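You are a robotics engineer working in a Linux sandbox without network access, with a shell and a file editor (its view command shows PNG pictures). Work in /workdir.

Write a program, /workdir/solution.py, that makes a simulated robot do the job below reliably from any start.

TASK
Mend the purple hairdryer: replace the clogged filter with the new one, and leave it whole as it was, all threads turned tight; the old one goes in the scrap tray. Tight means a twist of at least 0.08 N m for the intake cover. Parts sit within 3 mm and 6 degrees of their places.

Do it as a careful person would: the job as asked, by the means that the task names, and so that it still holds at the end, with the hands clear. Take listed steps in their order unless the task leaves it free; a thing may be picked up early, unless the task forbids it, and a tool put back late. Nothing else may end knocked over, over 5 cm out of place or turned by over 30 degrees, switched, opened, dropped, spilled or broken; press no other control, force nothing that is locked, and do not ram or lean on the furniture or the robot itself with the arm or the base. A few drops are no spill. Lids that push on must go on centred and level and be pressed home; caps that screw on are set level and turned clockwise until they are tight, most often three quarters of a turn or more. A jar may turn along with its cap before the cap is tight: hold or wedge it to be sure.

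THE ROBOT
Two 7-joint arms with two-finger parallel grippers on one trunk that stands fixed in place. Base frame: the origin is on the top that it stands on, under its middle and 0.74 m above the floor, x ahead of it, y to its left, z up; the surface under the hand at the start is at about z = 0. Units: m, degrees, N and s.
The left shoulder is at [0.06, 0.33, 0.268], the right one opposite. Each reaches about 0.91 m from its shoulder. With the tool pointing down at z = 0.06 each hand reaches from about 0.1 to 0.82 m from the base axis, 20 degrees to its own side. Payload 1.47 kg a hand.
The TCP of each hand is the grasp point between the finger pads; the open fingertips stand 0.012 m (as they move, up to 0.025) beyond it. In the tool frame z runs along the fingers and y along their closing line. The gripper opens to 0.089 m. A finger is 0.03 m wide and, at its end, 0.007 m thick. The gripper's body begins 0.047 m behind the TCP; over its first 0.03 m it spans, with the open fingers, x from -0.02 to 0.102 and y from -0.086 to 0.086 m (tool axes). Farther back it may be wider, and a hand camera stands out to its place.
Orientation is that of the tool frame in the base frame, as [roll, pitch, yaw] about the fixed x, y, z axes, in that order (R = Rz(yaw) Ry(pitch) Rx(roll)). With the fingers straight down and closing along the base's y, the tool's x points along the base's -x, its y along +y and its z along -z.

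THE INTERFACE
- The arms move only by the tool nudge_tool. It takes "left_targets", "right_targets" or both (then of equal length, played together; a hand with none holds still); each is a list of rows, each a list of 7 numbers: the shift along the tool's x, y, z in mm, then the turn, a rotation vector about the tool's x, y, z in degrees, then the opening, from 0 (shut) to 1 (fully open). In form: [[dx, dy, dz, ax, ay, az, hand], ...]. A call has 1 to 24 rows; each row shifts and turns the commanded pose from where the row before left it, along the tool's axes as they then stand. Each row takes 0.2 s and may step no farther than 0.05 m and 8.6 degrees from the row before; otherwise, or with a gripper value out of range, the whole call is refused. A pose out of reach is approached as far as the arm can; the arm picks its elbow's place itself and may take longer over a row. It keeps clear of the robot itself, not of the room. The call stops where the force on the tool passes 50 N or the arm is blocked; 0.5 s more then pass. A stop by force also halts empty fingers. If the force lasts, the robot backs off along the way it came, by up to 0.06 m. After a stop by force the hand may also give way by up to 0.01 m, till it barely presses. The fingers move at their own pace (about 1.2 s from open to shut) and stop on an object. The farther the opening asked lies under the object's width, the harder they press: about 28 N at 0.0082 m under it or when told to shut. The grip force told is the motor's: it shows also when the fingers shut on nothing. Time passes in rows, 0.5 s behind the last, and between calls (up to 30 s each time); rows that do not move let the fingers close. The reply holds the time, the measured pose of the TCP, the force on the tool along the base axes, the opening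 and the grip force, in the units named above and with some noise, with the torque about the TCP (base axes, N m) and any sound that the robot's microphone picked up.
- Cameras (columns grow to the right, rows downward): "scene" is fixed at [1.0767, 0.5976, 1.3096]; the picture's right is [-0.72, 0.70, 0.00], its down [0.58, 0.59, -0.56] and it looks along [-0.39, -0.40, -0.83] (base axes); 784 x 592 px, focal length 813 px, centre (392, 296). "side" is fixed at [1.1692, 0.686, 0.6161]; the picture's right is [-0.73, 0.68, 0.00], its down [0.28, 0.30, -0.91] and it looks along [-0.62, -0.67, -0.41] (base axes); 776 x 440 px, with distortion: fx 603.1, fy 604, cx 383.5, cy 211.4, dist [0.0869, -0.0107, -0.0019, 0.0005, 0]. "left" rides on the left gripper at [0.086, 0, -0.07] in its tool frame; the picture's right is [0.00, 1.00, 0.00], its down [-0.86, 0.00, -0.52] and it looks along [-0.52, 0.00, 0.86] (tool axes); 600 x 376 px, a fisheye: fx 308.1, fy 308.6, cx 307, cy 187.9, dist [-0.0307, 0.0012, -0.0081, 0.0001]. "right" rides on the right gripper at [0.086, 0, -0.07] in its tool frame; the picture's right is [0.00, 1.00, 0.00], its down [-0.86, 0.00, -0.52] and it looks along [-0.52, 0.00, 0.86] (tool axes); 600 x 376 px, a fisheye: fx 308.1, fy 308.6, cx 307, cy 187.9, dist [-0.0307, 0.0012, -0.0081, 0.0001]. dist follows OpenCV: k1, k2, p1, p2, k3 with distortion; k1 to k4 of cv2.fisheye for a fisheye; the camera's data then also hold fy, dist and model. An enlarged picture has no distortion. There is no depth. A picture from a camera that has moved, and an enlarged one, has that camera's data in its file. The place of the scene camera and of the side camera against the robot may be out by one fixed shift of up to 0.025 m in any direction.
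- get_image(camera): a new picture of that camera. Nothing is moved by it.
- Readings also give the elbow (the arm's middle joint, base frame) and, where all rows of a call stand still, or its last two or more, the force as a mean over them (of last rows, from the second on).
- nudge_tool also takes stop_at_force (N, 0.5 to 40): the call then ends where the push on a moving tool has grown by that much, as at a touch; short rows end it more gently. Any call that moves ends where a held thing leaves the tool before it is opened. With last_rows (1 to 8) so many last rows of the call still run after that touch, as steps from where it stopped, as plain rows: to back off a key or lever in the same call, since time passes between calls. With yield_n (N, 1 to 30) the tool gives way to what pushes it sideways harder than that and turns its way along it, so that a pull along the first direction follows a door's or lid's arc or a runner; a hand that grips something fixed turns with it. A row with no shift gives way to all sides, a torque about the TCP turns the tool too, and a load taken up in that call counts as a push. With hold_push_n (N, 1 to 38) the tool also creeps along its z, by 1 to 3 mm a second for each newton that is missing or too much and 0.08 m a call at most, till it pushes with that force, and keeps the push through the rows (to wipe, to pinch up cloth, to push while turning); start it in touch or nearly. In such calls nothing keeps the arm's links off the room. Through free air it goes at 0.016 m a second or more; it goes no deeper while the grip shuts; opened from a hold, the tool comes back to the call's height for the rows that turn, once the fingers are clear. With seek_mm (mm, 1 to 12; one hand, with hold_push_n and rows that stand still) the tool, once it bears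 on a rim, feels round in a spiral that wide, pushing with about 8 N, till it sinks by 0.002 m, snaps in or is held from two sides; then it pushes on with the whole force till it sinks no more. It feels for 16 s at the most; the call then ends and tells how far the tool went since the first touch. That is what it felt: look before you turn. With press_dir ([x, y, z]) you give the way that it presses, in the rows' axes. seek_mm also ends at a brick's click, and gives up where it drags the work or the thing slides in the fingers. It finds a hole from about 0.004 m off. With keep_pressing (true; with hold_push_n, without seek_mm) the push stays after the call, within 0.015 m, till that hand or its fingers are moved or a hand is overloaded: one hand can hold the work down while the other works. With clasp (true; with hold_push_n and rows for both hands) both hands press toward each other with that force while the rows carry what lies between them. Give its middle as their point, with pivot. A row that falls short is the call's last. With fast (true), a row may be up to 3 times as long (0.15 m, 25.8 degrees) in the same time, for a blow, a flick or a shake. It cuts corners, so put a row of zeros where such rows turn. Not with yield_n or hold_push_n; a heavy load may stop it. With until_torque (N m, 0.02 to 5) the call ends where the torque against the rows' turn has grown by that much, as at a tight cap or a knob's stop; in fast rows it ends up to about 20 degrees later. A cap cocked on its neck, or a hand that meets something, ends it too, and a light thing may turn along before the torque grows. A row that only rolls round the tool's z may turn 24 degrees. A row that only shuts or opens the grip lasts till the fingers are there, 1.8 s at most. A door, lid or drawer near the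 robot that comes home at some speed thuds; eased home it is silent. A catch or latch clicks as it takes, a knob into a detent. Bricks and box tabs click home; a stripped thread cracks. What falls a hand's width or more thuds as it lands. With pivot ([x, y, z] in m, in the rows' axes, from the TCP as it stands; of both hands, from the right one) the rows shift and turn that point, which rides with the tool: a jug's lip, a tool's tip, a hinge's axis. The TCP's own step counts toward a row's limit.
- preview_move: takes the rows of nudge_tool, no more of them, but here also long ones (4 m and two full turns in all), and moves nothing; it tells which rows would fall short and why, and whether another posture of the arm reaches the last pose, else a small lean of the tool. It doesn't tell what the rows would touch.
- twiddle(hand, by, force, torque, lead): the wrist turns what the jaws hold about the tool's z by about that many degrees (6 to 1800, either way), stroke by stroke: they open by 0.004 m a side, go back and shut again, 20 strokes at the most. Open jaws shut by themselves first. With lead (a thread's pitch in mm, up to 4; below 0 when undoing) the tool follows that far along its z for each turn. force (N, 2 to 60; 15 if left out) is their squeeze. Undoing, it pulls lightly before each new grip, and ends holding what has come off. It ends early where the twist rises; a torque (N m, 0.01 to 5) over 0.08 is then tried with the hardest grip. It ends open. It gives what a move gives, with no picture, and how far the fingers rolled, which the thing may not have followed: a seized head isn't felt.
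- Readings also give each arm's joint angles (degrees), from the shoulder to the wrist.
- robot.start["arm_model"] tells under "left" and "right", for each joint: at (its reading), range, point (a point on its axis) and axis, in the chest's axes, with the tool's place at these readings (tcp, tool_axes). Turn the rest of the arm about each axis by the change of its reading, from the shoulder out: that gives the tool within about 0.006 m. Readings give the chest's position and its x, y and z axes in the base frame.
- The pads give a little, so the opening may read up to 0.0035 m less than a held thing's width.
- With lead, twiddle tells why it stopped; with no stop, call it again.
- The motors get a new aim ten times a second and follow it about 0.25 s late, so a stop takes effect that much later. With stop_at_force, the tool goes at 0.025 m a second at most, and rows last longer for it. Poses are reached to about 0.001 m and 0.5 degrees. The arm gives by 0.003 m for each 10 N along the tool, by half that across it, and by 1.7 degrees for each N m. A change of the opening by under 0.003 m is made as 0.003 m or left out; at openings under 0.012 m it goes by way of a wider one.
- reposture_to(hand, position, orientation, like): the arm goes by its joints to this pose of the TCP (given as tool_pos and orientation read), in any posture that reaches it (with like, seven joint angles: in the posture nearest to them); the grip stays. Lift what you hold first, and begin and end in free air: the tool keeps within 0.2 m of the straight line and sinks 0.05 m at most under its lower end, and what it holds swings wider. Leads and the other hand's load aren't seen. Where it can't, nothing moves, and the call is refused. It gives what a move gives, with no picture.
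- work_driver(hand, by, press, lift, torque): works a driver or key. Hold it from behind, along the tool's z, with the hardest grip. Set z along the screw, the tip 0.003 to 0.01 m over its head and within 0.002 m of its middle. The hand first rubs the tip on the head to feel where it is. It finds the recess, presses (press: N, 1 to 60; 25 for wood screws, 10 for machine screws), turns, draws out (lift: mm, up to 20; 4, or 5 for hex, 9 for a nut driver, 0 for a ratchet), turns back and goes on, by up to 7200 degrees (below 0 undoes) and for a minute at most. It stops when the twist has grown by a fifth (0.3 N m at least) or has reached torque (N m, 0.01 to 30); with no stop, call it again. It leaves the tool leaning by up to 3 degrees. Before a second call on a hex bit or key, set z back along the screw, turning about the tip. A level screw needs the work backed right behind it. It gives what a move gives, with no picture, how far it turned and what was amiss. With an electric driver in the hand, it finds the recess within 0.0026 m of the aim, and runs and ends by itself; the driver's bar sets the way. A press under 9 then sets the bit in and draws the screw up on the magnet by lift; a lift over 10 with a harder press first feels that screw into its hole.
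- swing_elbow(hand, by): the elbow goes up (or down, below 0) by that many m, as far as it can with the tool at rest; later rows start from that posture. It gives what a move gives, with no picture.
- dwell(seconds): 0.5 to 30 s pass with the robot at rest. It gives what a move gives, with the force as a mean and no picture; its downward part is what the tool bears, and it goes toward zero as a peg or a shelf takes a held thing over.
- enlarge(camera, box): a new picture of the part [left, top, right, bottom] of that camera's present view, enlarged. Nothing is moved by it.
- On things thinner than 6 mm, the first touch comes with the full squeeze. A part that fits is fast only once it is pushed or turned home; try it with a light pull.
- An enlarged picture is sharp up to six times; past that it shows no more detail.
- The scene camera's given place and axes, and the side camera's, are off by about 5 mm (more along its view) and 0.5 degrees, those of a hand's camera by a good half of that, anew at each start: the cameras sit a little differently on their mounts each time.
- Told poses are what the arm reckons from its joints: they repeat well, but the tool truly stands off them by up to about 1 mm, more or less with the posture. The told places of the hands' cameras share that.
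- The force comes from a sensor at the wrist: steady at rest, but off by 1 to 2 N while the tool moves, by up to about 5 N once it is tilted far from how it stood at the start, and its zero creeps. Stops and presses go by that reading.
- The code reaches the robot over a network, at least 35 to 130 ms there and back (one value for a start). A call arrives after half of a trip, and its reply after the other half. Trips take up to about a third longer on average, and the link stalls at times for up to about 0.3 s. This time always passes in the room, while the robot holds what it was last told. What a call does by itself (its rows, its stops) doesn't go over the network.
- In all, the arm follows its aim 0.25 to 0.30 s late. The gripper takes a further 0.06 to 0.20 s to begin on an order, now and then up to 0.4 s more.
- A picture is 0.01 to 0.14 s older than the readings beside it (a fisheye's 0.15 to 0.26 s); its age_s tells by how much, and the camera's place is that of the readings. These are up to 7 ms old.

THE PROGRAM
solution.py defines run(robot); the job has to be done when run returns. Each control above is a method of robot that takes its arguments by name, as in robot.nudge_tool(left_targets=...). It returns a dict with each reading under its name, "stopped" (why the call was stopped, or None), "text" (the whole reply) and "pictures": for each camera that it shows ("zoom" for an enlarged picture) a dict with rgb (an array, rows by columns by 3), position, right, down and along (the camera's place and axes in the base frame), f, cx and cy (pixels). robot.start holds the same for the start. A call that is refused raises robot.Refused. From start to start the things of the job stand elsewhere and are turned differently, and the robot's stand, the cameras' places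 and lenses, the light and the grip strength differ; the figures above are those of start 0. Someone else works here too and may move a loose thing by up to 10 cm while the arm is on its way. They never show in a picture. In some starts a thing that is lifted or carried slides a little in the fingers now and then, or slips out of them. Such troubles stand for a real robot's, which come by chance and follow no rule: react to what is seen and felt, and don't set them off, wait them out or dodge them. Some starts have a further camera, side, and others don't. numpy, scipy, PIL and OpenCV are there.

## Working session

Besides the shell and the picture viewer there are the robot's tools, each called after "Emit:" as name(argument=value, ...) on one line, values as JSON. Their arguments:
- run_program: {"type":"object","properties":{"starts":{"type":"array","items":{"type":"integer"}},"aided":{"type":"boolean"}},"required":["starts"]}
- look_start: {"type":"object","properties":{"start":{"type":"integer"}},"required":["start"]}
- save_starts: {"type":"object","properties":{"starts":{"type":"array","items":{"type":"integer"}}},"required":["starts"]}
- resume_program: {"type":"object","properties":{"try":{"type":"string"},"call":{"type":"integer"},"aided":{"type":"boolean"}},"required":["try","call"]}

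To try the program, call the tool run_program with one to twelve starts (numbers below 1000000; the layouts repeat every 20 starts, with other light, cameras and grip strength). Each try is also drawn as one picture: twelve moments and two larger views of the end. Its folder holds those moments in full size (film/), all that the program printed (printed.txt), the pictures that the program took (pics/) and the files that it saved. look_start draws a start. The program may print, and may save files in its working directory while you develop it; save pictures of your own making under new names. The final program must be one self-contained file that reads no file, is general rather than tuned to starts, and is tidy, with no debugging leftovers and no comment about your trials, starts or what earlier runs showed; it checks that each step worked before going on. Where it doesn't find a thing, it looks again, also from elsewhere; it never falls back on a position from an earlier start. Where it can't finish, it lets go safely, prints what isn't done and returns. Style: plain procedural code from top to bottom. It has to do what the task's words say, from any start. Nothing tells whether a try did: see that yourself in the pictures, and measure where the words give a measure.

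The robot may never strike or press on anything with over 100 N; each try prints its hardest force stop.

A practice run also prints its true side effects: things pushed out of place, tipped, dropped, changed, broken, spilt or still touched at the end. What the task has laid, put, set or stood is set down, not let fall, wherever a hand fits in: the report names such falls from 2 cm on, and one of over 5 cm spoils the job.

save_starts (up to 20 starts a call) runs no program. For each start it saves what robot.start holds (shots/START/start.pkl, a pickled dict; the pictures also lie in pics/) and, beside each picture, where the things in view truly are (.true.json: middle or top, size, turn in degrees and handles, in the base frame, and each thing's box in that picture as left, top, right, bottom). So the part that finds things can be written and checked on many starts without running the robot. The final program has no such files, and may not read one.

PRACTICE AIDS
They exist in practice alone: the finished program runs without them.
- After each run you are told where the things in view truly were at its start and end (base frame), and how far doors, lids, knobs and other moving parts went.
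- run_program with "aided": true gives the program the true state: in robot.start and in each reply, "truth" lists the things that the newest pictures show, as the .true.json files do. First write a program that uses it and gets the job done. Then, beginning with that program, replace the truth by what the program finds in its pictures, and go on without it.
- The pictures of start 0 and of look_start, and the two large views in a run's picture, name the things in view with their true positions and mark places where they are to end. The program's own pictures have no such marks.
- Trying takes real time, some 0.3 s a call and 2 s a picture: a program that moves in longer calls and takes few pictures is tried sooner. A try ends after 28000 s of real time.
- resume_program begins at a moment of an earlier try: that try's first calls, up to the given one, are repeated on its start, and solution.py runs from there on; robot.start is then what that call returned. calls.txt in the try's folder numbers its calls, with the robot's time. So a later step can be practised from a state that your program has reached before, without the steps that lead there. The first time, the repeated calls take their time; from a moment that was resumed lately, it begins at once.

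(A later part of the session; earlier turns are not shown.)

```bash
cd /workdir; grep -E "OFF|#" runs/027_start15/printed.txt | cut -c1-300
```

```text
OFF giver filter ([0.421, -0.015, 0.36], 90) screen [0.42, -0.024, 0.36] 90 [-4.3, 4.2, 1.8] 0.0455 26.9 [420.2 -41.8 360.4] [  27.  -13.  -18.  141.   93.   80. -130.]
OFF taker near filter ([0.421, -0.015, 0.36], 90) screen [0.42, -0.024, 0.36] 90 [1.6, -0.6, -2.2] 0.0598 0.2 [420.   93.4 359.1] [ 59. -23. -54. 142.  79.  73. -38.]
OFF taker nearer filter ([0.421, -0.015, 0.36], 90) screen [0.42, -0.024, 0.36] 90 [1.7, -0.5, -2.2] 0.0598 0.0 [419.8  44.3 360.3] [ 65. -21. -51. 142.  87.  68. -40.]
OFF taker in filter ([0.421, -0.015, 0.36], 90) screen [0.42, -0.024, 0.36] 90 [1.7, -0.4, -1.9] 0.0598 0.1 [420.4  13.8 360.3] [ 67. -18. -50. 140.  92.  67. -41.]
OFF shut filter ([0.421, -0.015, 0.36], 90) screen [0.42, -0.024, 0.36] 90 [1.6, -0.3, -2.0] 0.0392 27.5 [420.4  13.9 360.3] [ 67. -18. -49. 140.  92.  67. -40.]
OFF 0 filter ([0.42, -0.014, 0.36], 90) screen [0.42, -0.023, 0.36] 90 [2.0, -3.0, -1.7] 0.0392 28.1 [419.7  15.2 360.4] [ 67. -18. -49. 140.  91.  67. -40.]
OFF 1 filter ([0.42, -0.013, 0.36], 90) screen [0.42, -0.022, 0.36] 90 [1.8, -4.4, -2.1] 0.0392 27.0 [420.   15.9 360.4] [ 67. -18. -50. 140.  91.  67. -40.]
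OFF 2 filter ([0.419, -0.011, 0.36], 90) screen [0.419, -0.02, 0.36] 90 [2.4, -7.2, -2.2] 0.0392 27.6 [418.8  17.7 360.4] [ 67. -18. -49. 140.  91.  67. -40.]
OFF 3 filter ([0.42, -0.007, 0.36], 90) screen [0.42, -0.022, 0.36] 90 [2.1, -4.6, -2.0] 0.0392 27.7 [419.7  21.9 360. ] [ 66. -18. -50. 140.  90.  68. -40.]
OFF 4 filter ([0.421, -0.003, 0.36], 90) screen [0.42, -0.024, 0.36] 90 [1.7, -0.6, -2.0] 0.0392 27.5 [420.8  25.8 360. ] [ 66. -18. -50. 140.  90.  68. -40.]
OFF 5 filter ([0.421, 0.0, 0.36], 90) screen [0.42, -0.024, 0.36] 90 [1.7, -0.7, -2.2] 0.0392 27.4 [420.5  28.3 360.1] [ 66. -19. -50. 140.  89.  68. -40.]
OFF 6 filter ([0.421, 0.002, 0.36], 90) screen [0.42, -0.024, 0.36] 90 [1.4, -0.7, -2.2] 0.0392 27.2 [420.1  30.7 360.2] [ 65. -19. -50. 141.  89.  68. -40.]
OFF 7 filter ([0.421, 0.005, 0.36], 90) screen [0.42, -0.024, 0.36] 90 [1.9, -0.6, -2.2] 0.0392 27.6 [420.6  33.7 359.8] [ 65. -19. -50. 141.  88.  68. -40.]
OFF 8 filter ([0.421, 0.007, 0.36], 90) screen [0.42, -0.024, 0.36] 90 [1.9, -0.8, -2.0] 0.0392 26.9 [420.4  35.6 359.9] [ 65. -19. -50. 141.  88.  68. -40.]
OFF 9 filter ([0.421, 0.009, 0.361], 90) screen [0.42, -0.024, 0.36] 90 [1.6, -0.5, -2.0] 0.0392 27.5 [420.8  38.2 360.8] [ 64. -20. -50. 141.  88.  68. -39.]
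```

```bash
cd /workdir && ls && wc -l src/* && cat mk.sh ex.sh sm.sh ed.py && cat src/a_head.py src/c_motion.py
```

```text
__pycache__
body.py
cal5.npy
e0.py
e1.py
ed.py
ex.sh
lib0.py
lib1.py
lst.py
m.png
m0.png
m1.png
m2.png
m3.png
mk.sh
mont.py
pics
refit.py
runs
shots
sm.sh
solution.py
src
src_v1
start0
t1.py
t2.py
t3.py
t4.py
t5.py
t6.py
t7.py
t8.py
t9.py
vis0.py
   46 src/a_head.py
  444 src/b_vision.py
  228 src/c_motion.py
  205 src/d_look.py
  352 src/e_job.py
   48 src/z_dev.py
 1323 total
#!/bin/bash
cd /workdir
if [ "$1" = dev ]; then cat src/[a-y]_*.py src/z_dev.py > solution.py; else cat src/[a-y]_*.py > solution.py; fi
python3 -m py_compile solution.py && wc -l solution.py
#!/bin/bash
# usage: ex.sh file  -> solution.py = library + dev hooks + experiment
cd /workdir; cat src/[a-y]_*.py src/z_dev.py $1 > solution.py; python3 -m py_compile solution.py
#!/bin/bash
# summary of runs
for d in "$@"; do echo "== $d"; grep -E "trying|Stopped|Not done|while|lowered|felt [13][0-9]|felt 25|twiddle|None T|None  |Error|error|preview" $d/printed.txt | sed -E 's/\[[-0-9., ]*\] F.* w [0-9.]+//' | cut -c1-${W:-140}; done
def sub(p,a,b):
    p='/workdir/src/'+p; s=open(p).read(); assert s.count(a)==1,(p,s.count(a),a); open(p,'w').write(s.replace(a,b))
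def redef(p,name,new):
    """replace the top-level function `name`"""
    import re
    p='/workdir/src/'+p; s=open(p).read()
    m=re.search(r'^def '+name+r'\(.*?(?=^\S|\Z)',s,re.S|re.M)
    m=re.search(r'^def '+name+r'\(.*?\n(?=\n\n\S|\n*\Z)',s,re.S|re.M); assert m,name
    open(p,'w').write(s[:m.start()]+new.strip('\n')+'\n'+s[m.end():])
"""Replaces the intake filter of the purple hairdryer.

The dryer stands nose down in its holder. From the top, its intake holds a screw cover, a lint
screen and the filter. All three are squat cylinders, so each is measured by fitting a circle
to its top face in the pictures of a hand camera. Lengths are in m and angles in degrees.
"""
from collections import namedtuple
from types import SimpleNamespace

import cv2
import numpy as np
from scipy.optimize import least_squares
from scipy.spatial.transform import Rotation

# ring: radius of the circle that is seen on the top face; collar: height of a filter's end cap;
# hold: how far the top face lies beyond the TCP in a grip; seat: height of the top face in the
# dryer, from that of the tight cover; entry and past: how far above its seat the part begins to
# go over or into the dryer, and is past every rim that it could catch on.
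Part = namedtuple("Part", "name width height ring collar hold seat entry past")
COVER = Part("intake cover", 0.057, 0.0325, 0.0245, 0, -0.004, 0, 0.029, 0.0075)
SCREEN = Part("lint screen", 0.0455, 0.0123, 0.0177, 0, 0.013, -0.0044, 0.011, 0.005)
OLD_FILTER = Part("clogged filter", 0.039, 0.026, 0.0159, 0.0037, 0.0135, -0.0065, 0.012, 0.009)
NEW_FILTER = OLD_FILTER._replace(name="new filter")
FAN_HUB = Part("fan hub", 0.011, 0, 0.0058, 0, 0, -0.0325, 0, 0)
BEVEL = 0.0013

# The middle of a part's top face, and the direction in which that face looks.
Face = namedtuple("Face", "top axis")
# A pose of a hand: axis points from the fingertips to the wrist, and yaw is not wrapped.
Pose = namedtuple("Pose", "position yaw axis")

UP = np.array([0.0, 0.0, 1.0])
SIDE = {"left": 1, "right": -1}
FULL_OPENING = 0.089
TRAVEL_HEIGHT = 0.27
DRYER_HEIGHT = 0.19
TRAY_HEIGHT = 0.024
TIGHT_TORQUE = 0.13


class Setback(Exception):
    """Something went amiss that another attempt may put right."""


class Stuck(Exception):
    """The job cannot go on."""


# ---------------------------------------------------------------- moving the hands

def call(cell, control, **arguments):
    """Uses one of the robot's controls and keeps its readings."""
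    reply = getattr(cell.robot, control)(**arguments)
    cell.readings.update(reply)
    return reply


def reading(cell, name):
    return cell.readings[f"{cell.hand}_{name}"]


def shoulder(hand):
    return np.array([0.06, 0.33 * SIDE[hand], 0.0])


def outward(hand, point):
    return bearing(point - shoulder(hand))


def lean_to(axis):
    """The shortest turn that takes the vertical to an axis."""
    hinge = np.cross(UP, axis)
    return Rotation.from_rotvec(hinge / max(np.linalg.norm(hinge), 1e-9) * np.radians(tilt(axis)))


def rotation(pose):
    return lean_to(pose.axis) * Rotation.from_euler("xyz", [180, 0, pose.yaw], degrees=True)


def pose_of(position, turn, rough_yaw):
    """The pose of a tool that is turned so, with its yaw counted from a rough one."""
    axis = turn.apply(-UP)
    yaw = bearing((lean_to(axis).inv() * turn).apply([1, 0, 0]))
    return Pose(position, rough_yaw + wrap(yaw - rough_yaw), axis)


def tool_pose(cell):
    position = np.array(reading(cell, "tool_pos"))
    wrist = SIDE[cell.hand] * reading(cell, "joint angles")[6]
    return pose_of(position, Rotation.from_euler("xyz", reading(cell, "orientation"), degrees=True),
                   outward(cell.hand, position) + wrist)


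def shifted(pose, shift):
    return pose._replace(position=pose.position + shift)


def reach_at(height):
    """How far from its shoulder a hand that points down gets with ease, at a height."""
    return 0.07 + np.sqrt(0.635 ** 2 - (height - 0.02) ** 2)


def way_up(cell, pose, height):
    """Poses that lead from a pose up to a height, drawn in where the arm would be stretched."""
    base, way = shoulder(cell.hand), level_way(outward(cell.hand, pose.position))
    distance = apart(pose.position, base)
    heights = np.linspace(pose.position[2], max(height, pose.position[2]), 4)[1:]
    slack = max(distance - reach_at(pose.position[2]), 0)
    return [pose._replace(position=base + min(distance, reach_at(z) + slack) * way + z * UP)
            for z in heights]


def rows_through(cell, poses, stride, sweep):
    """The rows that lead through poses in steps of at most stride (m) and sweep (degrees)."""
    rows, last = [], tool_pose(cell)
    for goal in poses:
        start = last
        leans = [lean_to(pose.axis).as_rotvec(degrees=True) for pose in (start, goal)]
        angle = abs(goal.yaw - start.yaw) + np.linalg.norm(leans[1] - leans[0])
        length = np.linalg.norm(goal.position - start.position)
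        if rows and length < 1e-6 and angle < 1e-3:
            continue
        count = int(max(length / stride, angle / sweep)) + 1
        for share in np.arange(1, count + 1) / count:
            position, yaw, lean = (a + share * (b - a) for a, b in zip(
                (*start[:2], leans[0]), (*goal[:2], leans[1])))
            pose = Pose(position, yaw, Rotation.from_rotvec(lean, degrees=True).apply(UP))
            back = rotation(last).inv()
            rows.append([*(1000 * back.apply(pose.position - last.position)).tolist(),
                         *(back * rotation(pose)).as_rotvec(degrees=True).tolist(),
                         cell.opening / FULL_OPENING])
            last = pose
    return rows


def reachable(cell, poses):
    rows = rows_through(cell, poses, 1.0, 90)
    try:
        reply = cell.robot.preview_move(**{f"{cell.hand}_targets": rows})
    except cell.robot.Refused:
        return False
    return "every row is in reach" in reply["text"]


def move(cell, *poses, stride=0.035, touch=None):
    """Moves through poses. With touch (N) it ends on contact, and tells whether it did."""
    rows = rows_through(cell, poses, stride, 8)
    stop = {"stop_at_force": touch} if touch else {}
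    rows += [] if touch else [[0] * 6 + rows[-1][6:]] * 2
    for first in range(0, len(rows), 24):
        reply = call(cell, "nudge_tool", **{f"{cell.hand}_targets": rows[first:first + 24]}, **stop)
        if touch and "as much as was asked" in (reply["stopped"] or ""):
            return True
        if reply["stopped"]:
            raise Setback(f"the {cell.hand} hand was stopped: {reply['stopped']}")
    if np.linalg.norm(tool_pose(cell).position - poses[-1].position) > 0.012:
        raise Setback(f"the {cell.hand} hand fell short of its aim")
    return False


def settle(cell, pose, touch=None):
    """Takes out what is left between the tool and a pose close by."""
    for _ in range(3):
        now = tool_pose(cell)
        if (np.linalg.norm(now.position - pose.position) < 0.0005
                and np.linalg.norm(now.axis - pose.axis) < 0.01):
            return
        if move(cell, pose, touch=touch):
            raise Setback(f"the {cell.hand} hand touched something")


def route(cell, pose):
    """The way to a pose: straight if it is close, else over everything on the table."""
    now = tool_pose(cell)
    if apart(now.position, pose.position) < 0.02 and abs(now.yaw - pose.yaw) < 10:
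        return [pose]
    return way_up(cell, now, TRAVEL_HEIGHT) + way_up(cell, pose, TRAVEL_HEIGHT)[::-1] + [pose]


def travel(cell, pose):
    move(cell, *route(cell, pose))


def set_opening(cell, opening):
    cell.opening = min(opening, FULL_OPENING)
    call(cell, "nudge_tool", **{f"{cell.hand}_targets": [[0] * 6 + [cell.opening / FULL_OPENING]]})


def gripping(cell):
    """Whether the fingers are held apart by something."""
    return reading(cell, "grasp_force") > 5 and reading(cell, "gripper_width") > 0.005


def back_out(cell):
    """Draws the hand back along its fingers, and then up to the height for travelling."""
    now = tool_pose(cell)
    if now.position[2] < TRAVEL_HEIGHT - 0.01:
        clear = shifted(now, 0.04 * now.axis)
        move(cell, clear, *way_up(cell, clear, TRAVEL_HEIGHT), stride=0.025)


def park(cell):
    """Takes the working hand out to its own side."""
    position = shoulder(cell.hand) + 0.42 * level_way(20 * SIDE[cell.hand]) + 0.4 * UP
    pose = Pose(position, outward(cell.hand, position), UP)
    now = tool_pose(cell)
    if np.linalg.norm(now.position - position) > 0.02:
        back_out(cell)
        cell.opening = cell.opening if cell.held else FULL_OPENING
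        move(cell, *way_up(cell, tool_pose(cell), 0.35), pose, stride=0.045)


def use_hand(cell, hand):
    if hand != cell.hand:
        park(cell)
        cell.hand = hand


def hands_for(*points):
    """Both hands, the one that reaches all the points more easily first."""
    return sorted(SIDE, key=lambda hand: max(abs(apart(point, shoulder(hand)) - 0.42)
                                             for point in points))


def obstacles(cell, part):
    """Points on the upper sides of the dryer and of the loose parts, but for one part."""
    rim = np.column_stack([circle(16), np.zeros(16)])
    points = [cell.intake + 0.025 * rim - 0.02 * UP, cell.intake + 0.036 * rim - 0.045 * UP]
    points += [cell.intake + along * cell.handle + 0.02 * rim - 0.04 * UP
               for along in np.arange(0.04, 0.15, 0.02)]
    points += [face.top + other.width / 2 * rim
               for other, face in cell.seen.items()
               if other is not part and not in_dryer(cell, face)]
    return np.concatenate(points)


def clearance(points, pose, opening):
    """How far points keep from the hand on its way in to a pose, along its fingers."""
    if pose.position[2] > points[:, 2].max() + 0.01:
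        return np.inf
    local = rotation(pose).inv().apply(points - pose.position)
    reach = opening / 2 + 0.015
    boxes = (((-0.015, -reach, -1), (0.015, reach, 0.025)),
             ((-0.04, -0.086, -1), (0.04, 0.086, -0.035)),
             ((0, -0.035, -1), (0.125, 0.035, -0.047)))
    return min(np.linalg.norm(local - np.clip(local, low, high), axis=1).min()
               for low, high in boxes)


def yaws_at(cell, point):
    """The yaws that the wrist allows at a point, from the least turn of the wrist on."""
    now = tool_pose(cell)
    wrist = np.clip(now.yaw - outward(cell.hand, now.position), -90, 90)
    offsets = sorted(np.arange(-135, 136, 15), key=lambda offset: abs(offset - wrist))
    return [outward(cell.hand, point) + offset for offset in offsets]


def leaning_axes(cell, point, axis, angles):
    """An axis, leant by each angle to the side that brings a point within easier reach."""
    way = level_way(outward(cell.hand, point))
    way *= 1 if apart(point, shoulder(cell.hand)) < 0.42 else -1
    return [unit(axis + np.tan(np.radians(angle)) * way) for angle in angles]


def best_pose(cell, part, poses, opening):
    """The roomiest of the poses that the hand reaches; of equal ones the first."""
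    points = obstacles(cell, part)
    rooms = [min(clearance(points, pose, opening), 0.025) for pose in poses]
    for index in np.argsort(-np.round(rooms, 3), kind="stable")[:8]:
        pose = poses[index]
        if rooms[index] > 0.003 and reachable(
                cell, route(cell, shifted(pose, 0.06 * pose.axis)) + [pose]):
            return pose
    return None
```

```bash
cd /workdir && cat src/e_job.py
```

```text
# ---------------------------------------------------------------- handling parts

def fingertip(width):
    """How far the fingertips stand beyond the TCP at an opening."""
    return float(np.interp(width, (0, 0.039, 0.046, 0.057, 0.089),
                           (0.025, 0.0243, 0.0235, 0.0215, 0.012)))


def grasp_pose(part, face, yaw, axis):
    """The pose in which the fingers, along axis, take a part by the upper end of its wall."""
    tips = face.top - (fingertip(part.width) - part.hold) * face.axis
    corner = 0.015 * np.linalg.norm(np.cross(axis, face.axis))
    return Pose(tips + 0.5 * corner * face.axis + fingertip(part.width) * axis, yaw, axis)


def plan_grasp(cell, part, face):
    """Picks a hand and a pose for gripping a part; the hand leans only where it has to."""
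    axis = face.axis if tilt(face.axis) > 4 else UP
    face = Face(face.top, axis)
    hands = sorted(hands_for(face.top, cell.intake), key=lambda hand: not (
        hand == cell.hand and 0.22 < apart(face.top, shoulder(hand)) < 0.68))
    for angles in ((0,), (12, 24, 36)):
        for hand in hands:
            use_hand(cell, hand)
            yaws = yaws_at(cell, face.top) if angles == (0,) else [outward(hand, face.top)]
            poses = [grasp_pose(part, face, yaw, leaning) for yaw in yaws
                     for leaning in leaning_axes(cell, face.top, axis, angles)]
            pose = best_pose(cell, part, poses, part.width + 0.025)
            if pose:
                return pose
    raise Stuck(f"neither hand reaches the {part.name}")


def measure_again(cell, part, half):
    face = measure(cell, part, cell.seen[part], half)
    if not face:
        raise Setback(f"the {part.name} is no longer where it was")
    cell.seen[part] = face
    return face


def reach_around(cell, part):
    """Brings the open fingers down on both sides of a part; returns its face in their frame."""
    pose = plan_grasp(cell, part, cell.seen[part])
    cell.opening = min(part.width + 0.025, FULL_OPENING)
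    travel(cell, shifted(pose, 0.045 * pose.axis))
    pose = grasp_pose(part, measure_again(cell, part, 0.015), pose.yaw, pose.axis)
    move(cell, shifted(pose, 0.025 * pose.axis))
    if move(cell, pose, stride=0.003, touch=4):
        raise Setback(f"the fingers met something on their way to the {part.name}")
    call(cell, "dwell", seconds=0.5)
    pose = grasp_pose(part, measure_again(cell, part, 0.008), pose.yaw, pose.axis)
    settle(cell, pose, touch=5)
    face = cell.seen[part]
    return in_tool_frame(pose, Face(face.top, face.axis if tilt(face.axis) > 4 else UP))


def check_grip(cell, part):
    if not gripping(cell) or abs(reading(cell, "gripper_width") - part.width) > 0.004:
        raise Setback(f"the fingers do not hold the {part.name}")


def in_tool_frame(pose, face):
    back = rotation(pose).inv()
    return Face(back.apply(face.top - pose.position), back.apply(face.axis))


def lift(cell, part, grip):
    """Shuts the fingers on a part that is between them, as grip tells, and lifts it."""
    set_opening(cell, part.width - 0.005)
    check_grip(cell, part)
    cell.held, cell.grip = part, grip
    if in_dryer(cell, cell.seen[part]):
        now = tool_pose(cell)
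        if move(cell, shifted(now, (part.entry + 0.003) * UP), stride=0.002, touch=4):
            raise Stuck(f"the {part.name} sits so tight that the dryer would come up with it")
    back_out(cell)


def pick_up(cell, part):
    lift(cell, part, reach_around(cell, part))


def measure_held(cell, part, exact):
    """The face of the held part, in the frame of the tool.

    If it cannot be made out and need not be exact, it is taken to sit as it was gripped.
    """
    check_grip(cell, part)
    pose = tool_pose(cell)
    turn = rotation(pose)
    guess = Face(pose.position + turn.apply(cell.grip.top), turn.apply(cell.grip.axis))
    face = measure(cell, part, guess, 0.012)
    if face:
        axis = face.axis if np.linalg.norm(face.axis - guess.axis) > 0.03 else guess.axis
        cell.grip = in_tool_frame(pose, Face(face.top, axis))
    elif exact:
        put_down(cell, part)
        raise Setback(f"the {part.name} was not seen well between the fingers")
    return cell.grip


def pose_for(held, target, yaw):
    """The pose of the hand that brings the held face onto a target face."""
    turn = rotation(Pose(None, yaw, UP))
    turn = lean_to(target.axis) * lean_to(turn.apply(held.axis)).inv() * turn
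    return pose_of(target.top - turn.apply(held.top), turn, yaw)


def let_go(cell, part):
    """Opens the fingers where they are, and draws the hand back."""
    set_opening(cell, part.width + 0.014)
    cell.held = None
    back_out(cell)


def lower_onto(cell, part, target, gap, depth, leans=(0,), force=3):
    """Carries the held part to gap above a target, and lowers it till it bears on something.

    Returns how far above the target that is, or None if it is still free at depth below.
    """
    exact = in_dryer(cell, target)
    held = measure_held(cell, part, exact)
    for axis in leaning_axes(cell, target.top, UP, leans):
        poses = [pose_for(held, Face(target.top, axis), yaw) for yaw in yaws_at(cell, target.top)]
        pose = best_pose(cell, part, poses, part.width + 0.014)
        if pose:
            break
    else:
        raise Setback(f"the {cell.hand} hand does not reach the place for the {part.name}")
    cell.seen[part] = target
    travel(cell, shifted(pose, gap * UP))
    pose = pose_for(measure_held(cell, part, exact), Face(target.top, axis), pose.yaw)
    settle(cell, shifted(pose, gap * UP), touch=3)
    if not move(cell, shifted(pose, -depth * UP), stride=0.0012, touch=force):
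        return None
    return tool_pose(cell).position[2] - pose.position[2]


def put_down(cell, part):
    """Sets the held part down where the table is free."""
    spot = free_spot(cell, part)
    if lower_onto(cell, part, Face(spot + part.height * UP, UP), 0.026, 0.012, (0, 10)) is None:
        raise Setback(f"the {part.name} did not come to rest on the table")
    let_go(cell, part)


# ---------------------------------------------------------------- the steps of the job
# Each step looks at how things stand. It returns True if its aim is reached; otherwise it acts
# once and is called again.

def seat(cell, part):
    return Face(cell.intake + part.seat * UP, UP)


def unscrew(cell):
    """Turns the cover off its thread, and lifts it."""
    grip = reach_around(cell, COVER)
    for _ in range(3):
        reply = call(cell, "twiddle", hand=cell.hand, by=-1080, lead=-2, force=15)
        if "come off" in reply["text"]:
            lift(cell, COVER, grip)
            return
    raise Setback("the cover has not come off")


def take_off(cell, part):
    """Gets the cover or the screen off the dryer and onto the table, with nothing under it."""
    if not cell.held:
        face = locate(cell, part)
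        if face.top[2] < part.height + 0.012:
            return True
        if part is COVER and in_dryer(cell, face):
            unscrew(cell)
        else:
            pick_up(cell, part)
    put_down(cell, part)
    return False


def scrap(cell, part):
    """Gets the old filter into the scrap tray."""
    if not cell.held:
        face = locate(cell, part)
        if apart(face.top, cell.tray) < 0.15:
            cell.tray = tray_below(cell, cell.tray) if look_down_on(cell, cell.tray) else None
            cell.tray = locate_tray(cell) if cell.tray is None else cell.tray
            if apart(face.top, cell.tray) < 0.032 and face.top[2] < part.height + 0.012:
                return True
        use_hand(cell, hands_for(face.top, cell.tray)[0])
        pick_up(cell, part)
    tray = tray_below(cell, cell.tray) if look_down_on(cell, cell.tray) else None
    if tray is None:
        put_down(cell, part)
        cell.tray = locate_tray(cell)
        return False
    cell.tray = tray
    target = Face(np.array([*tray[:2], 0.004 + part.height]), UP)
    height = lower_onto(cell, part, target, TRAY_HEIGHT + 0.006, 0.008, (0, 8, 16))
    if height is None or height > 0.01:
        raise Setback("the old filter did not come to rest in the tray")
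    let_go(cell, part)
    return False


def find_intake(cell, below, slack):
    """Notes where the open dryer stands, by its uppermost part, if that is off by over slack."""
    guess = seat(cell, below)
    picture = close_up(cell, guess.top, 0.045)
    face = picture and fit_face(picture, below, guess, 0.02, sunk=True)[0]
    if not face or abs(face.top[2] - guess.top[2]) > 0.012:
        raise Setback(f"the {below.name} is not seen in the dryer")
    top = at_height(picture, face, guess.top[2]).top
    if apart(top, cell.intake) > slack:
        cell.intake = top - below.seat * UP


def press_home(cell, part):
    """Presses a part that has entered its seat down, harder only if it has to be."""
    for force in (15, 25, 36):
        above = feel_height(cell, seat(cell, part).top, force) - seat(cell, part).top[2]
        if above < 0.001:
            break
    if abs(above) > 0.0025:
        raise Setback(f"the {part.name} is felt {1000 * above:.0f} mm above its seat")
    cell.opening = FULL_OPENING
    move(cell, shifted(tool_pose(cell), 0.005 * UP))
    if part is NEW_FILTER:
        find_intake(cell, part, 0)


def insert(cell, part):
    """Lowers the held part into its seat; if it catches on a rim, tries a little to each side."""
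    for way in [(0, 0), *circle(6)[[0, 3, 1, 4, 2, 5]]]:
        target = Face(seat(cell, part).top + 0.0012 * np.array([*way, 0]), UP)
        height = lower_onto(cell, part, target, part.entry + 0.004, 0.002,
                            force=9 if part is NEW_FILTER else 4)
        if height is None or height < part.past:
            let_go(cell, part)
            return
        move(cell, shifted(tool_pose(cell), (part.entry + 0.004 - height) * UP), stride=0.005)
    raise Setback(f"the {part.name} keeps catching above its seat")


def put_on(cell, part, below):
    """Gets a part into its seat in the dryer, on top of the part below."""
    if not cell.held:
        face = locate(cell, part)
        above = face.top[2] - seat(cell, part).top[2]
        if in_dryer(cell, face) and apart(face.top, cell.intake) < 0.006:
            if part is COVER and tilt(face.axis) < 4 and above < part.past:
                return True
            if part is SCREEN and tilt(face.axis) < 4 and above < 0.0025:
                return True
            if part is not COVER and tilt(face.axis) < 15 and above < part.entry:
                press_home(cell, part)
                return True
        pick_up(cell, part)
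    look_down_on(cell, cell.intake)
    find_intake(cell, below, 0 if below is FAN_HUB else 0.003)
    insert(cell, part)
    return False


def tighten(cell):
    """Turns the cover down till it is tight."""
    locate(cell, COVER)
    reach_around(cell, COVER)
    for _ in range(3):
        reply = call(cell, "twiddle", hand=cell.hand, by=1080, lead=2, force=15,
                     torque=TIGHT_TORQUE)
        if "stopped" in reply["text"]:
            break
    let_go(cell, COVER)
    face = locate(cell, COVER)
    return face.top[2] < cell.intake[2] + 0.002


def recover(cell):
    """Gets the hand clear after a setback, with the part if it still has a good hold on it."""
    if cell.held and not gripping(cell):
        cell.held = None
    if not cell.held:
        set_opening(cell, max(cell.opening, reading(cell, "gripper_width") + 0.01))
    back_out(cell)


def persist(cell, step, *arguments):
    """Repeats a step till it sees its aim reached."""
    troubled = False
    for _ in range(12):
        try:
            if troubled:
                recover(cell)
            troubled = False
            if step(cell, *arguments):
                return
        except Setback as setback:
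            print(f"  trying again: {setback}")
            troubled = True
    raise Stuck("too many attempts have failed")


def find_things(cell):
    """Parks the hands, and finds the dryer, the new filter and the tray."""
    for hand in SIDE:
        cell.hand = hand
        park(cell)
    cell.seen[COVER] = search(cell, COVER, DRYER_HEIGHT)
    for hand in reversed(hands_for(cell.seen[COVER].top)):
        persist(cell, get_bearings, hand)
    locate(cell, NEW_FILTER)
    cell.tray = locate_tray(cell)
    for part in (SCREEN, OLD_FILTER):
        cell.seen[part] = seat(cell, part)
    return True


def give_up(cell):
    """Sets down what the hand holds, and takes the hand away."""
    for action in (recover, lambda _: cell.held and put_down(cell, cell.held), park):
        try:
            action(cell)
        except (Setback, Stuck, cell.robot.Refused) as trouble:
            print(f"  while letting go: {trouble}")


def run(robot):
    cell = SimpleNamespace(
        robot=robot, readings=dict(robot.start), hand="left", opening=FULL_OPENING, held=None, grip=None,
        mount_error={hand: np.zeros(6) for hand in SIDE}, seen={}, survey=[],
        intake=None, handle=None, tray=None)
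    steps = [("find the dryer, the new filter and the tray", find_things),
             ("unscrew the intake cover", take_off, COVER),
             ("lift off the lint screen", take_off, SCREEN),
             ("lay the clogged filter in the scrap tray", scrap, OLD_FILTER),
             ("put in the new filter", put_on, NEW_FILTER, FAN_HUB),
             ("put back the lint screen", put_on, SCREEN, NEW_FILTER),
             ("put back the intake cover", put_on, COVER, SCREEN),
             ("tighten the intake cover", tighten)]
    for number, (name, *step) in enumerate(steps):
        try:
            persist(cell, *step)
        except (Stuck, robot.Refused) as trouble:
            print(f"Stopped, because {trouble}.")
            give_up(cell)
            print("Not done: " + "; ".join(entry[0] for entry in steps[number:]))
            return
        print(f"Done: {name}")
    park(cell)
```

```bash
cd /workdir && cat src/d_look.py src/z_dev.py e0.py
```

```text
# ---------------------------------------------------------------- looking

def photograph(cell, camera):
    picture = cell.robot.get_image(camera=camera)["pictures"][camera]
    return remounted(picture, cell.mount_error[camera]) if camera in SIDE else picture


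def fixed_pictures(cell):
    return [photograph(cell, camera) for camera in cell.robot.start["pictures"]
            if camera not in SIDE]


def hand_camera(cell):
    """The data of the working hand's camera where it is now, without taking a picture."""
    start, pose = cell.robot.start, tool_pose(cell)
    picture = start["pictures"][cell.hand]
    turn = rotation(pose) * Rotation.from_euler(
        "xyz", start[f"{cell.hand}_orientation"], degrees=True).inv()
    right, down, along = turn.apply(camera_axes(picture).T)
    position = pose.position + turn.apply(picture["position"] - start[f"{cell.hand}_tool_pos"])
    return dict(picture, position=position, right=right, down=down, along=along)


def close_up(cell, point, radius):
    """An enlarged picture of what lies around a point, or None if that is out of view."""
    camera = hand_camera(cell)
    outline = project(camera, point + radius * circle(12) @ across(unit(camera["position"] - point)))
    size = camera["rgb"].shape[1::-1]
    low, high = np.clip([outline.min(axis=0), outline.max(axis=0)], 0, size).astype(int)
    if min(high - low) < 20:
        return None
    reply = cell.robot.enlarge(camera=cell.hand, box=[*low.tolist(), *high.tolist()])
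    return remounted(reply["pictures"]["zoom"], cell.mount_error[cell.hand])


def in_dryer(cell, face):
    return apart(face.top, cell.intake) < 0.03 and face.top[2] > cell.intake[2] - 0.04


def measure(cell, part, guess, half):
    """The face of a part that the hand camera sees within half of a guess, or None."""
    picture = close_up(cell, guess.top, half + part.width / 2 + 0.008)
    if part is cell.held:
        sunk, hinge = False, rotation(tool_pose(cell)).apply([0, 1, 0])
    else:
        sunk, hinge = cell.intake is not None and in_dryer(cell, guess), None
    return picture and fit_face(picture, part, guess, half, sunk, hinge)[0]


def look_down_on(cell, point):
    """Takes the hand to where its camera has a good view of a point."""
    height = max(TRAVEL_HEIGHT, point[2] + 0.11)
    reach = np.clip(apart(point, shoulder(cell.hand)), 0.25, reach_at(height))
    position = shoulder(cell.hand) + reach * level_way(outward(cell.hand, point)) + height * UP
    if apart(position, point) > 0.05:
        yaws = [outward(cell.hand, point) + turn for turn in (90, -90)]
    else:
        yaws = yaws_at(cell, position)[::3]
    for yaw in yaws:
        way = route(cell, Pose(position, yaw, UP))
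        if reachable(cell, way):
            move(cell, *way)
            return True
    return False


def inspect(cell, part, guess):
    """Looks at a guess from above. Returns the face of the part if that is there."""
    if not 0.2 < apart(guess.top, shoulder(cell.hand)) < 0.7:
        use_hand(cell, hands_for(guess.top)[0])
    return measure(cell, part, guess, 0.035) if look_down_on(cell, guess.top) else None


def views(cell, middle):
    """Yields sets of wide pictures of the table: from where the hand is, then from elsewhere."""
    yield [photograph(cell, cell.hand)] + fixed_pictures(cell)
    for angle in (0, 180, 90, -90):
        point = middle + 0.16 * level_way(angle)
        use_hand(cell, hands_for(point)[0])
        if look_down_on(cell, np.array([*point[:2], 0.28])):
            yield [photograph(cell, cell.hand)] + fixed_pictures(cell)


def search(cell, part, height):
    """Looks all over the table for a part whose top is about that high."""
    middle, tried = np.array([0.42, 0.0, height]), []
    for pictures in views(cell, middle):
        places = [place for place in likeliest(pictures, part, middle, 0.45)
                  if apart(place, shoulder(hands_for(place)[0])) < 0.85
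                  and all(apart(place, other) > 0.02 for other in tried)]
        for place in places[:3]:
            tried.append(place)
            face = inspect(cell, part, Face(place, UP))
            if face:
                return face
    raise Stuck(f"the {part.name} is nowhere to be seen")


def locate(cell, part):
    """The face of a part: where it was last seen, or else wherever it is on the table."""
    face = inspect(cell, part, cell.seen[part]) if part in cell.seen else None
    cell.seen[part] = face or search(cell, part, part.height + 0.006)
    return cell.seen[part]


def tray_below(cell, guess):
    trays = trays_in(photograph(cell, cell.hand), guess, 0.2)
    return min(trays, key=lambda tray: apart(tray, guess), default=None)


def locate_tray(cell):
    """The middle of the scrap tray, as seen from above it."""
    middle = np.array([0.35, 0.0, 0.0])
    for pictures in views(cell, middle):
        guesses = [tray for picture in pictures for tray in trays_in(picture, middle, 0.55)]
        for guess in sorted(guesses, key=np.linalg.norm)[:3]:
            use_hand(cell, hands_for(guess, cell.intake)[0])
            tray = tray_below(cell, guess) if look_down_on(cell, guess) else None
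            if tray is not None:
                return tray
    raise Stuck("the scrap tray is nowhere to be seen")


def feel_height(cell, top, force):
    """The height of a face, where the shut fingers press on it with a force (N)."""
    pose = Pose(top + fingertip(0) * UP, yaws_at(cell, top)[0], UP)
    cell.opening = 0.0
    travel(cell, shifted(pose, 0.015 * UP))
    touched = move(cell, shifted(pose, -(0.012 + 0.0008 * force) * UP), stride=0.001, touch=force)
    height = tool_pose(cell).position[2] - fingertip(0)
    move(cell, shifted(pose, 0.02 * UP))
    if not touched:
        raise Setback("the fingers did not find what they felt for")
    return height


def calibrate(cell):
    """Finds how the hand's camera sits on its mount, from views of the cover from all sides.

    Returns the middle of the cover's top, and a wide picture from each side.
    """
    cell.mount_error[cell.hand] = np.zeros(6)
    face = inspect(cell, COVER, cell.seen[COVER]) or search(cell, COVER, DRYER_HEIGHT)
    top = np.array([*face.top[:2], feel_height(cell, face.top, 2)])
    cell.opening = FULL_OPENING
    move(cell, shifted(tool_pose(cell), 0.01 * UP))
    turns = (135, 45, -45, -135) if yaws_at(cell, top)[0] > outward(cell.hand, top) else (
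        -135, -45, 45, 135)
    rings, wide = [], []
    for turn, height in zip(turns, (0.025, 0.11, 0.025, 0.11)):
        move(cell, Pose(top + height * UP, outward(cell.hand, top) + turn, UP))
        wide.append(photograph(cell, cell.hand))
        picture = close_up(cell, top, 0.05)
        pixels = fit_face(picture, COVER, Face(top, UP), 0.015)[1]
        if pixels is None:
            raise Setback("the cover was not seen from all sides")
        rings.append((picture, pixels))

    def misses(values):
        face = Face(top + [*values[6:8], 0], UP)
        return np.concatenate(
            [ring_misses(remounted(picture, values[:6]), pixels, face, COVER.ring) / 0.0003
             for picture, pixels in rings] + [values[:3] / 0.003, values[3:6] / 0.006])

    fit = least_squares(misses, np.zeros(8), x_scale=0.001)
    if np.std(fit.fun) > 1:
        raise Setback("the views of the cover do not agree")
    cell.mount_error[cell.hand] = fit.x[:6]
    return top + [*fit.x[6:], 0], [remounted(picture, fit.x[:6]) for picture in wide]


def get_bearings(cell, hand):
    """Calibrates a hand's camera, and notes how the dryer stands and where there is room."""
    use_hand(cell, hand)
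    cell.intake, pictures = calibrate(cell)
    cell.seen[COVER] = Face(cell.intake, UP)
    cell.handle = handle_way(pictures, cell.intake)
    cell.survey += pictures
    return True


def free_spot(cell, part):
    """A place on the table for a part, with room around it and in easy reach."""
    step = 0.004
    grid = plane_grid(Face(np.array([*cell.intake[:2], 0.004]), UP), 0.32, step)

    def distances(point):
        return np.linalg.norm(grid[..., :2] - point[:2], axis=-1)

    room = np.max([free_room(picture, grid, step) for picture in cell.survey], axis=0)
    for other, face in cell.seen.items():
        if other is not part:
            room = np.minimum(room, 0.8 * (distances(face.top) - other.width / 2))
    stretch = np.maximum(np.abs(distances(shoulder(cell.hand)) - 0.45) - 0.15, 0)
    for _ in range(3):
        score = np.minimum(room, 0.08) - 0.5 * stretch - 0.05 * distances(cell.intake)
        spot = grid.reshape(-1, 3)[score.argmax()]
        look_down_on(cell, spot)
        room_now = free_room(photograph(cell, cell.hand), grid, step)
        if room_now.flat[score.argmax()] > 0.03:
            break
        room = np.where(distances(spot) < 0.06, room_now, room)
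    return spot


# ---- development hooks
import pickle as _pk, time as _tm
np.set_printoptions(precision=1, suppress=True, linewidth=200)
_T = {}; _N = [0]; _FITS = []; _NOW = [0]
class _Spy:
    def __init__(s, r): s._r = r; s.start = r.start; s.Refused = r.Refused; _note(r.start)
    def __getattr__(s, n):
        f = getattr(s._r, n)
        def g(**k):
            r = f(**k); _N[0] += 1; _note(r); _NOW[0] = r.get('time_s', _NOW[0])
            if n == 'twiddle' or (n in ('nudge_tool', 'dwell') and (r['stopped'] or 'reach' in r['text'] or 'heard' in r['text'])):
                h = k.get('hand') or ('left' if 'left_targets' in k else 'right')
                print('    #', _N[0], n, h, r[h+'_tool_pos'], 'F', r[h+'_ft_force'], 'T', r[h+'_wrist_torque'], 'w', r[h+'_gripper_width'], *([[round(q) for q in r[h+'_joint angles']]] if 'reach' in r['text'] else []), [('TOUCH' if 'as much as was asked' in l else l[:230]) for l in r['text'].split('\n') if not l.startswith(('left', 'right', 'time_s', 'chest', 'truth'))])
            if n == 'preview_move' and 'every row' not in r['text']: print('    # preview', r['text'][:150].replace('\n', ' '))
            return r
        return g
def _note(r):
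    t = r.get('truth')
    if t:
        for x in (t['things'] if isinstance(t, dict) else t): _T[x['name']] = dict(x, n=_N[0])
_fit = fit_face
def fit_face(picture, part, guess, half, sunk=False, hinge=None):
    t0 = _tm.process_time(); face, px = _fit(picture, part, guess, half, sunk, hinge)
    x = _T.get('purple hairdryer' if part is FAN_HUB else part.name); tr = None; txt = ''
    if x and x['n'] == _N[0]:
        tr = x; txt = f"T {[round(1000*v) for v in x['centre']]} tilt {x['tilt']}"
        if face and part is not FAN_HUB: txt += f" err {1000*(face.top-[*x['centre'][:2], x['foot_top_z'][1]])}"
    print('   ', _N[0], f'{_NOW[0]:.0f}s', part.name, face and f'{1000*face.top} tilt {tilt(face.axis):.1f} n {len(px)} q {SCORE[0]:.2f}', txt, f'{_tm.process_time()-t0:.1f}s')
    _FITS.append((_N[0], {k: v for k, v in picture.items() if k != 'rgb'}, part.name, tuple(guess), half, face and tuple(face), tr, dict(_T), sunk, hinge))
    return face, px
_cal = calibrate
def calibrate(cell):
    out = _cal(cell); e = cell.mount_error[cell.hand]
    print('    cal', cell.hand, 1000*out[0], 1000*e[:3], np.degrees(e[3:]), 'handle', bearing(handle_way(out[1], out[0])))
    return out
_low = lower_onto
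_feel = feel_height
def feel_height(cell, top, force):
    out = _feel(cell, top, force); print('    felt', force, round(1000*out, 1), cell.intake is not None and round(1000*(out-cell.intake[2]), 1)); return out
def lower_onto(cell, part, target, *a, **k):
    out = _low(cell, part, target, *a, **k); print('    lowered', part.name, 1000*target.top, out and round(1000*out, 1)); return out
_run = run
def run(robot):
    try: _run(_Spy(robot)); print('\n' * 2500)
    finally:
        _pk.dump(_FITS, open('fits.pkl', 'wb'))
def mkcell(robot, hand, opening, held=None):
    cell = SimpleNamespace(robot=robot, readings=dict(robot.start), hand=hand, opening=opening, held=held)
    call(cell,'dwell',seconds=0.5); return cell
def tell(cell,tag,name='new filter'):
    r=call(cell,'dwell',seconds=0.5); h=cell.hand
    cell.robot.enlarge(camera=h, box=[200,120,420,340]); x=_T[name]; d=_T['purple hairdryer']
    print('OFF',tag, 1000*tool_pose(cell).position, r[h+'_ft_force'], r[h+'_wrist_torque'], x['centre'], x['foot_top_z'], x['tilt'], d['centre'], d['tilt'], r['time_s'])
```

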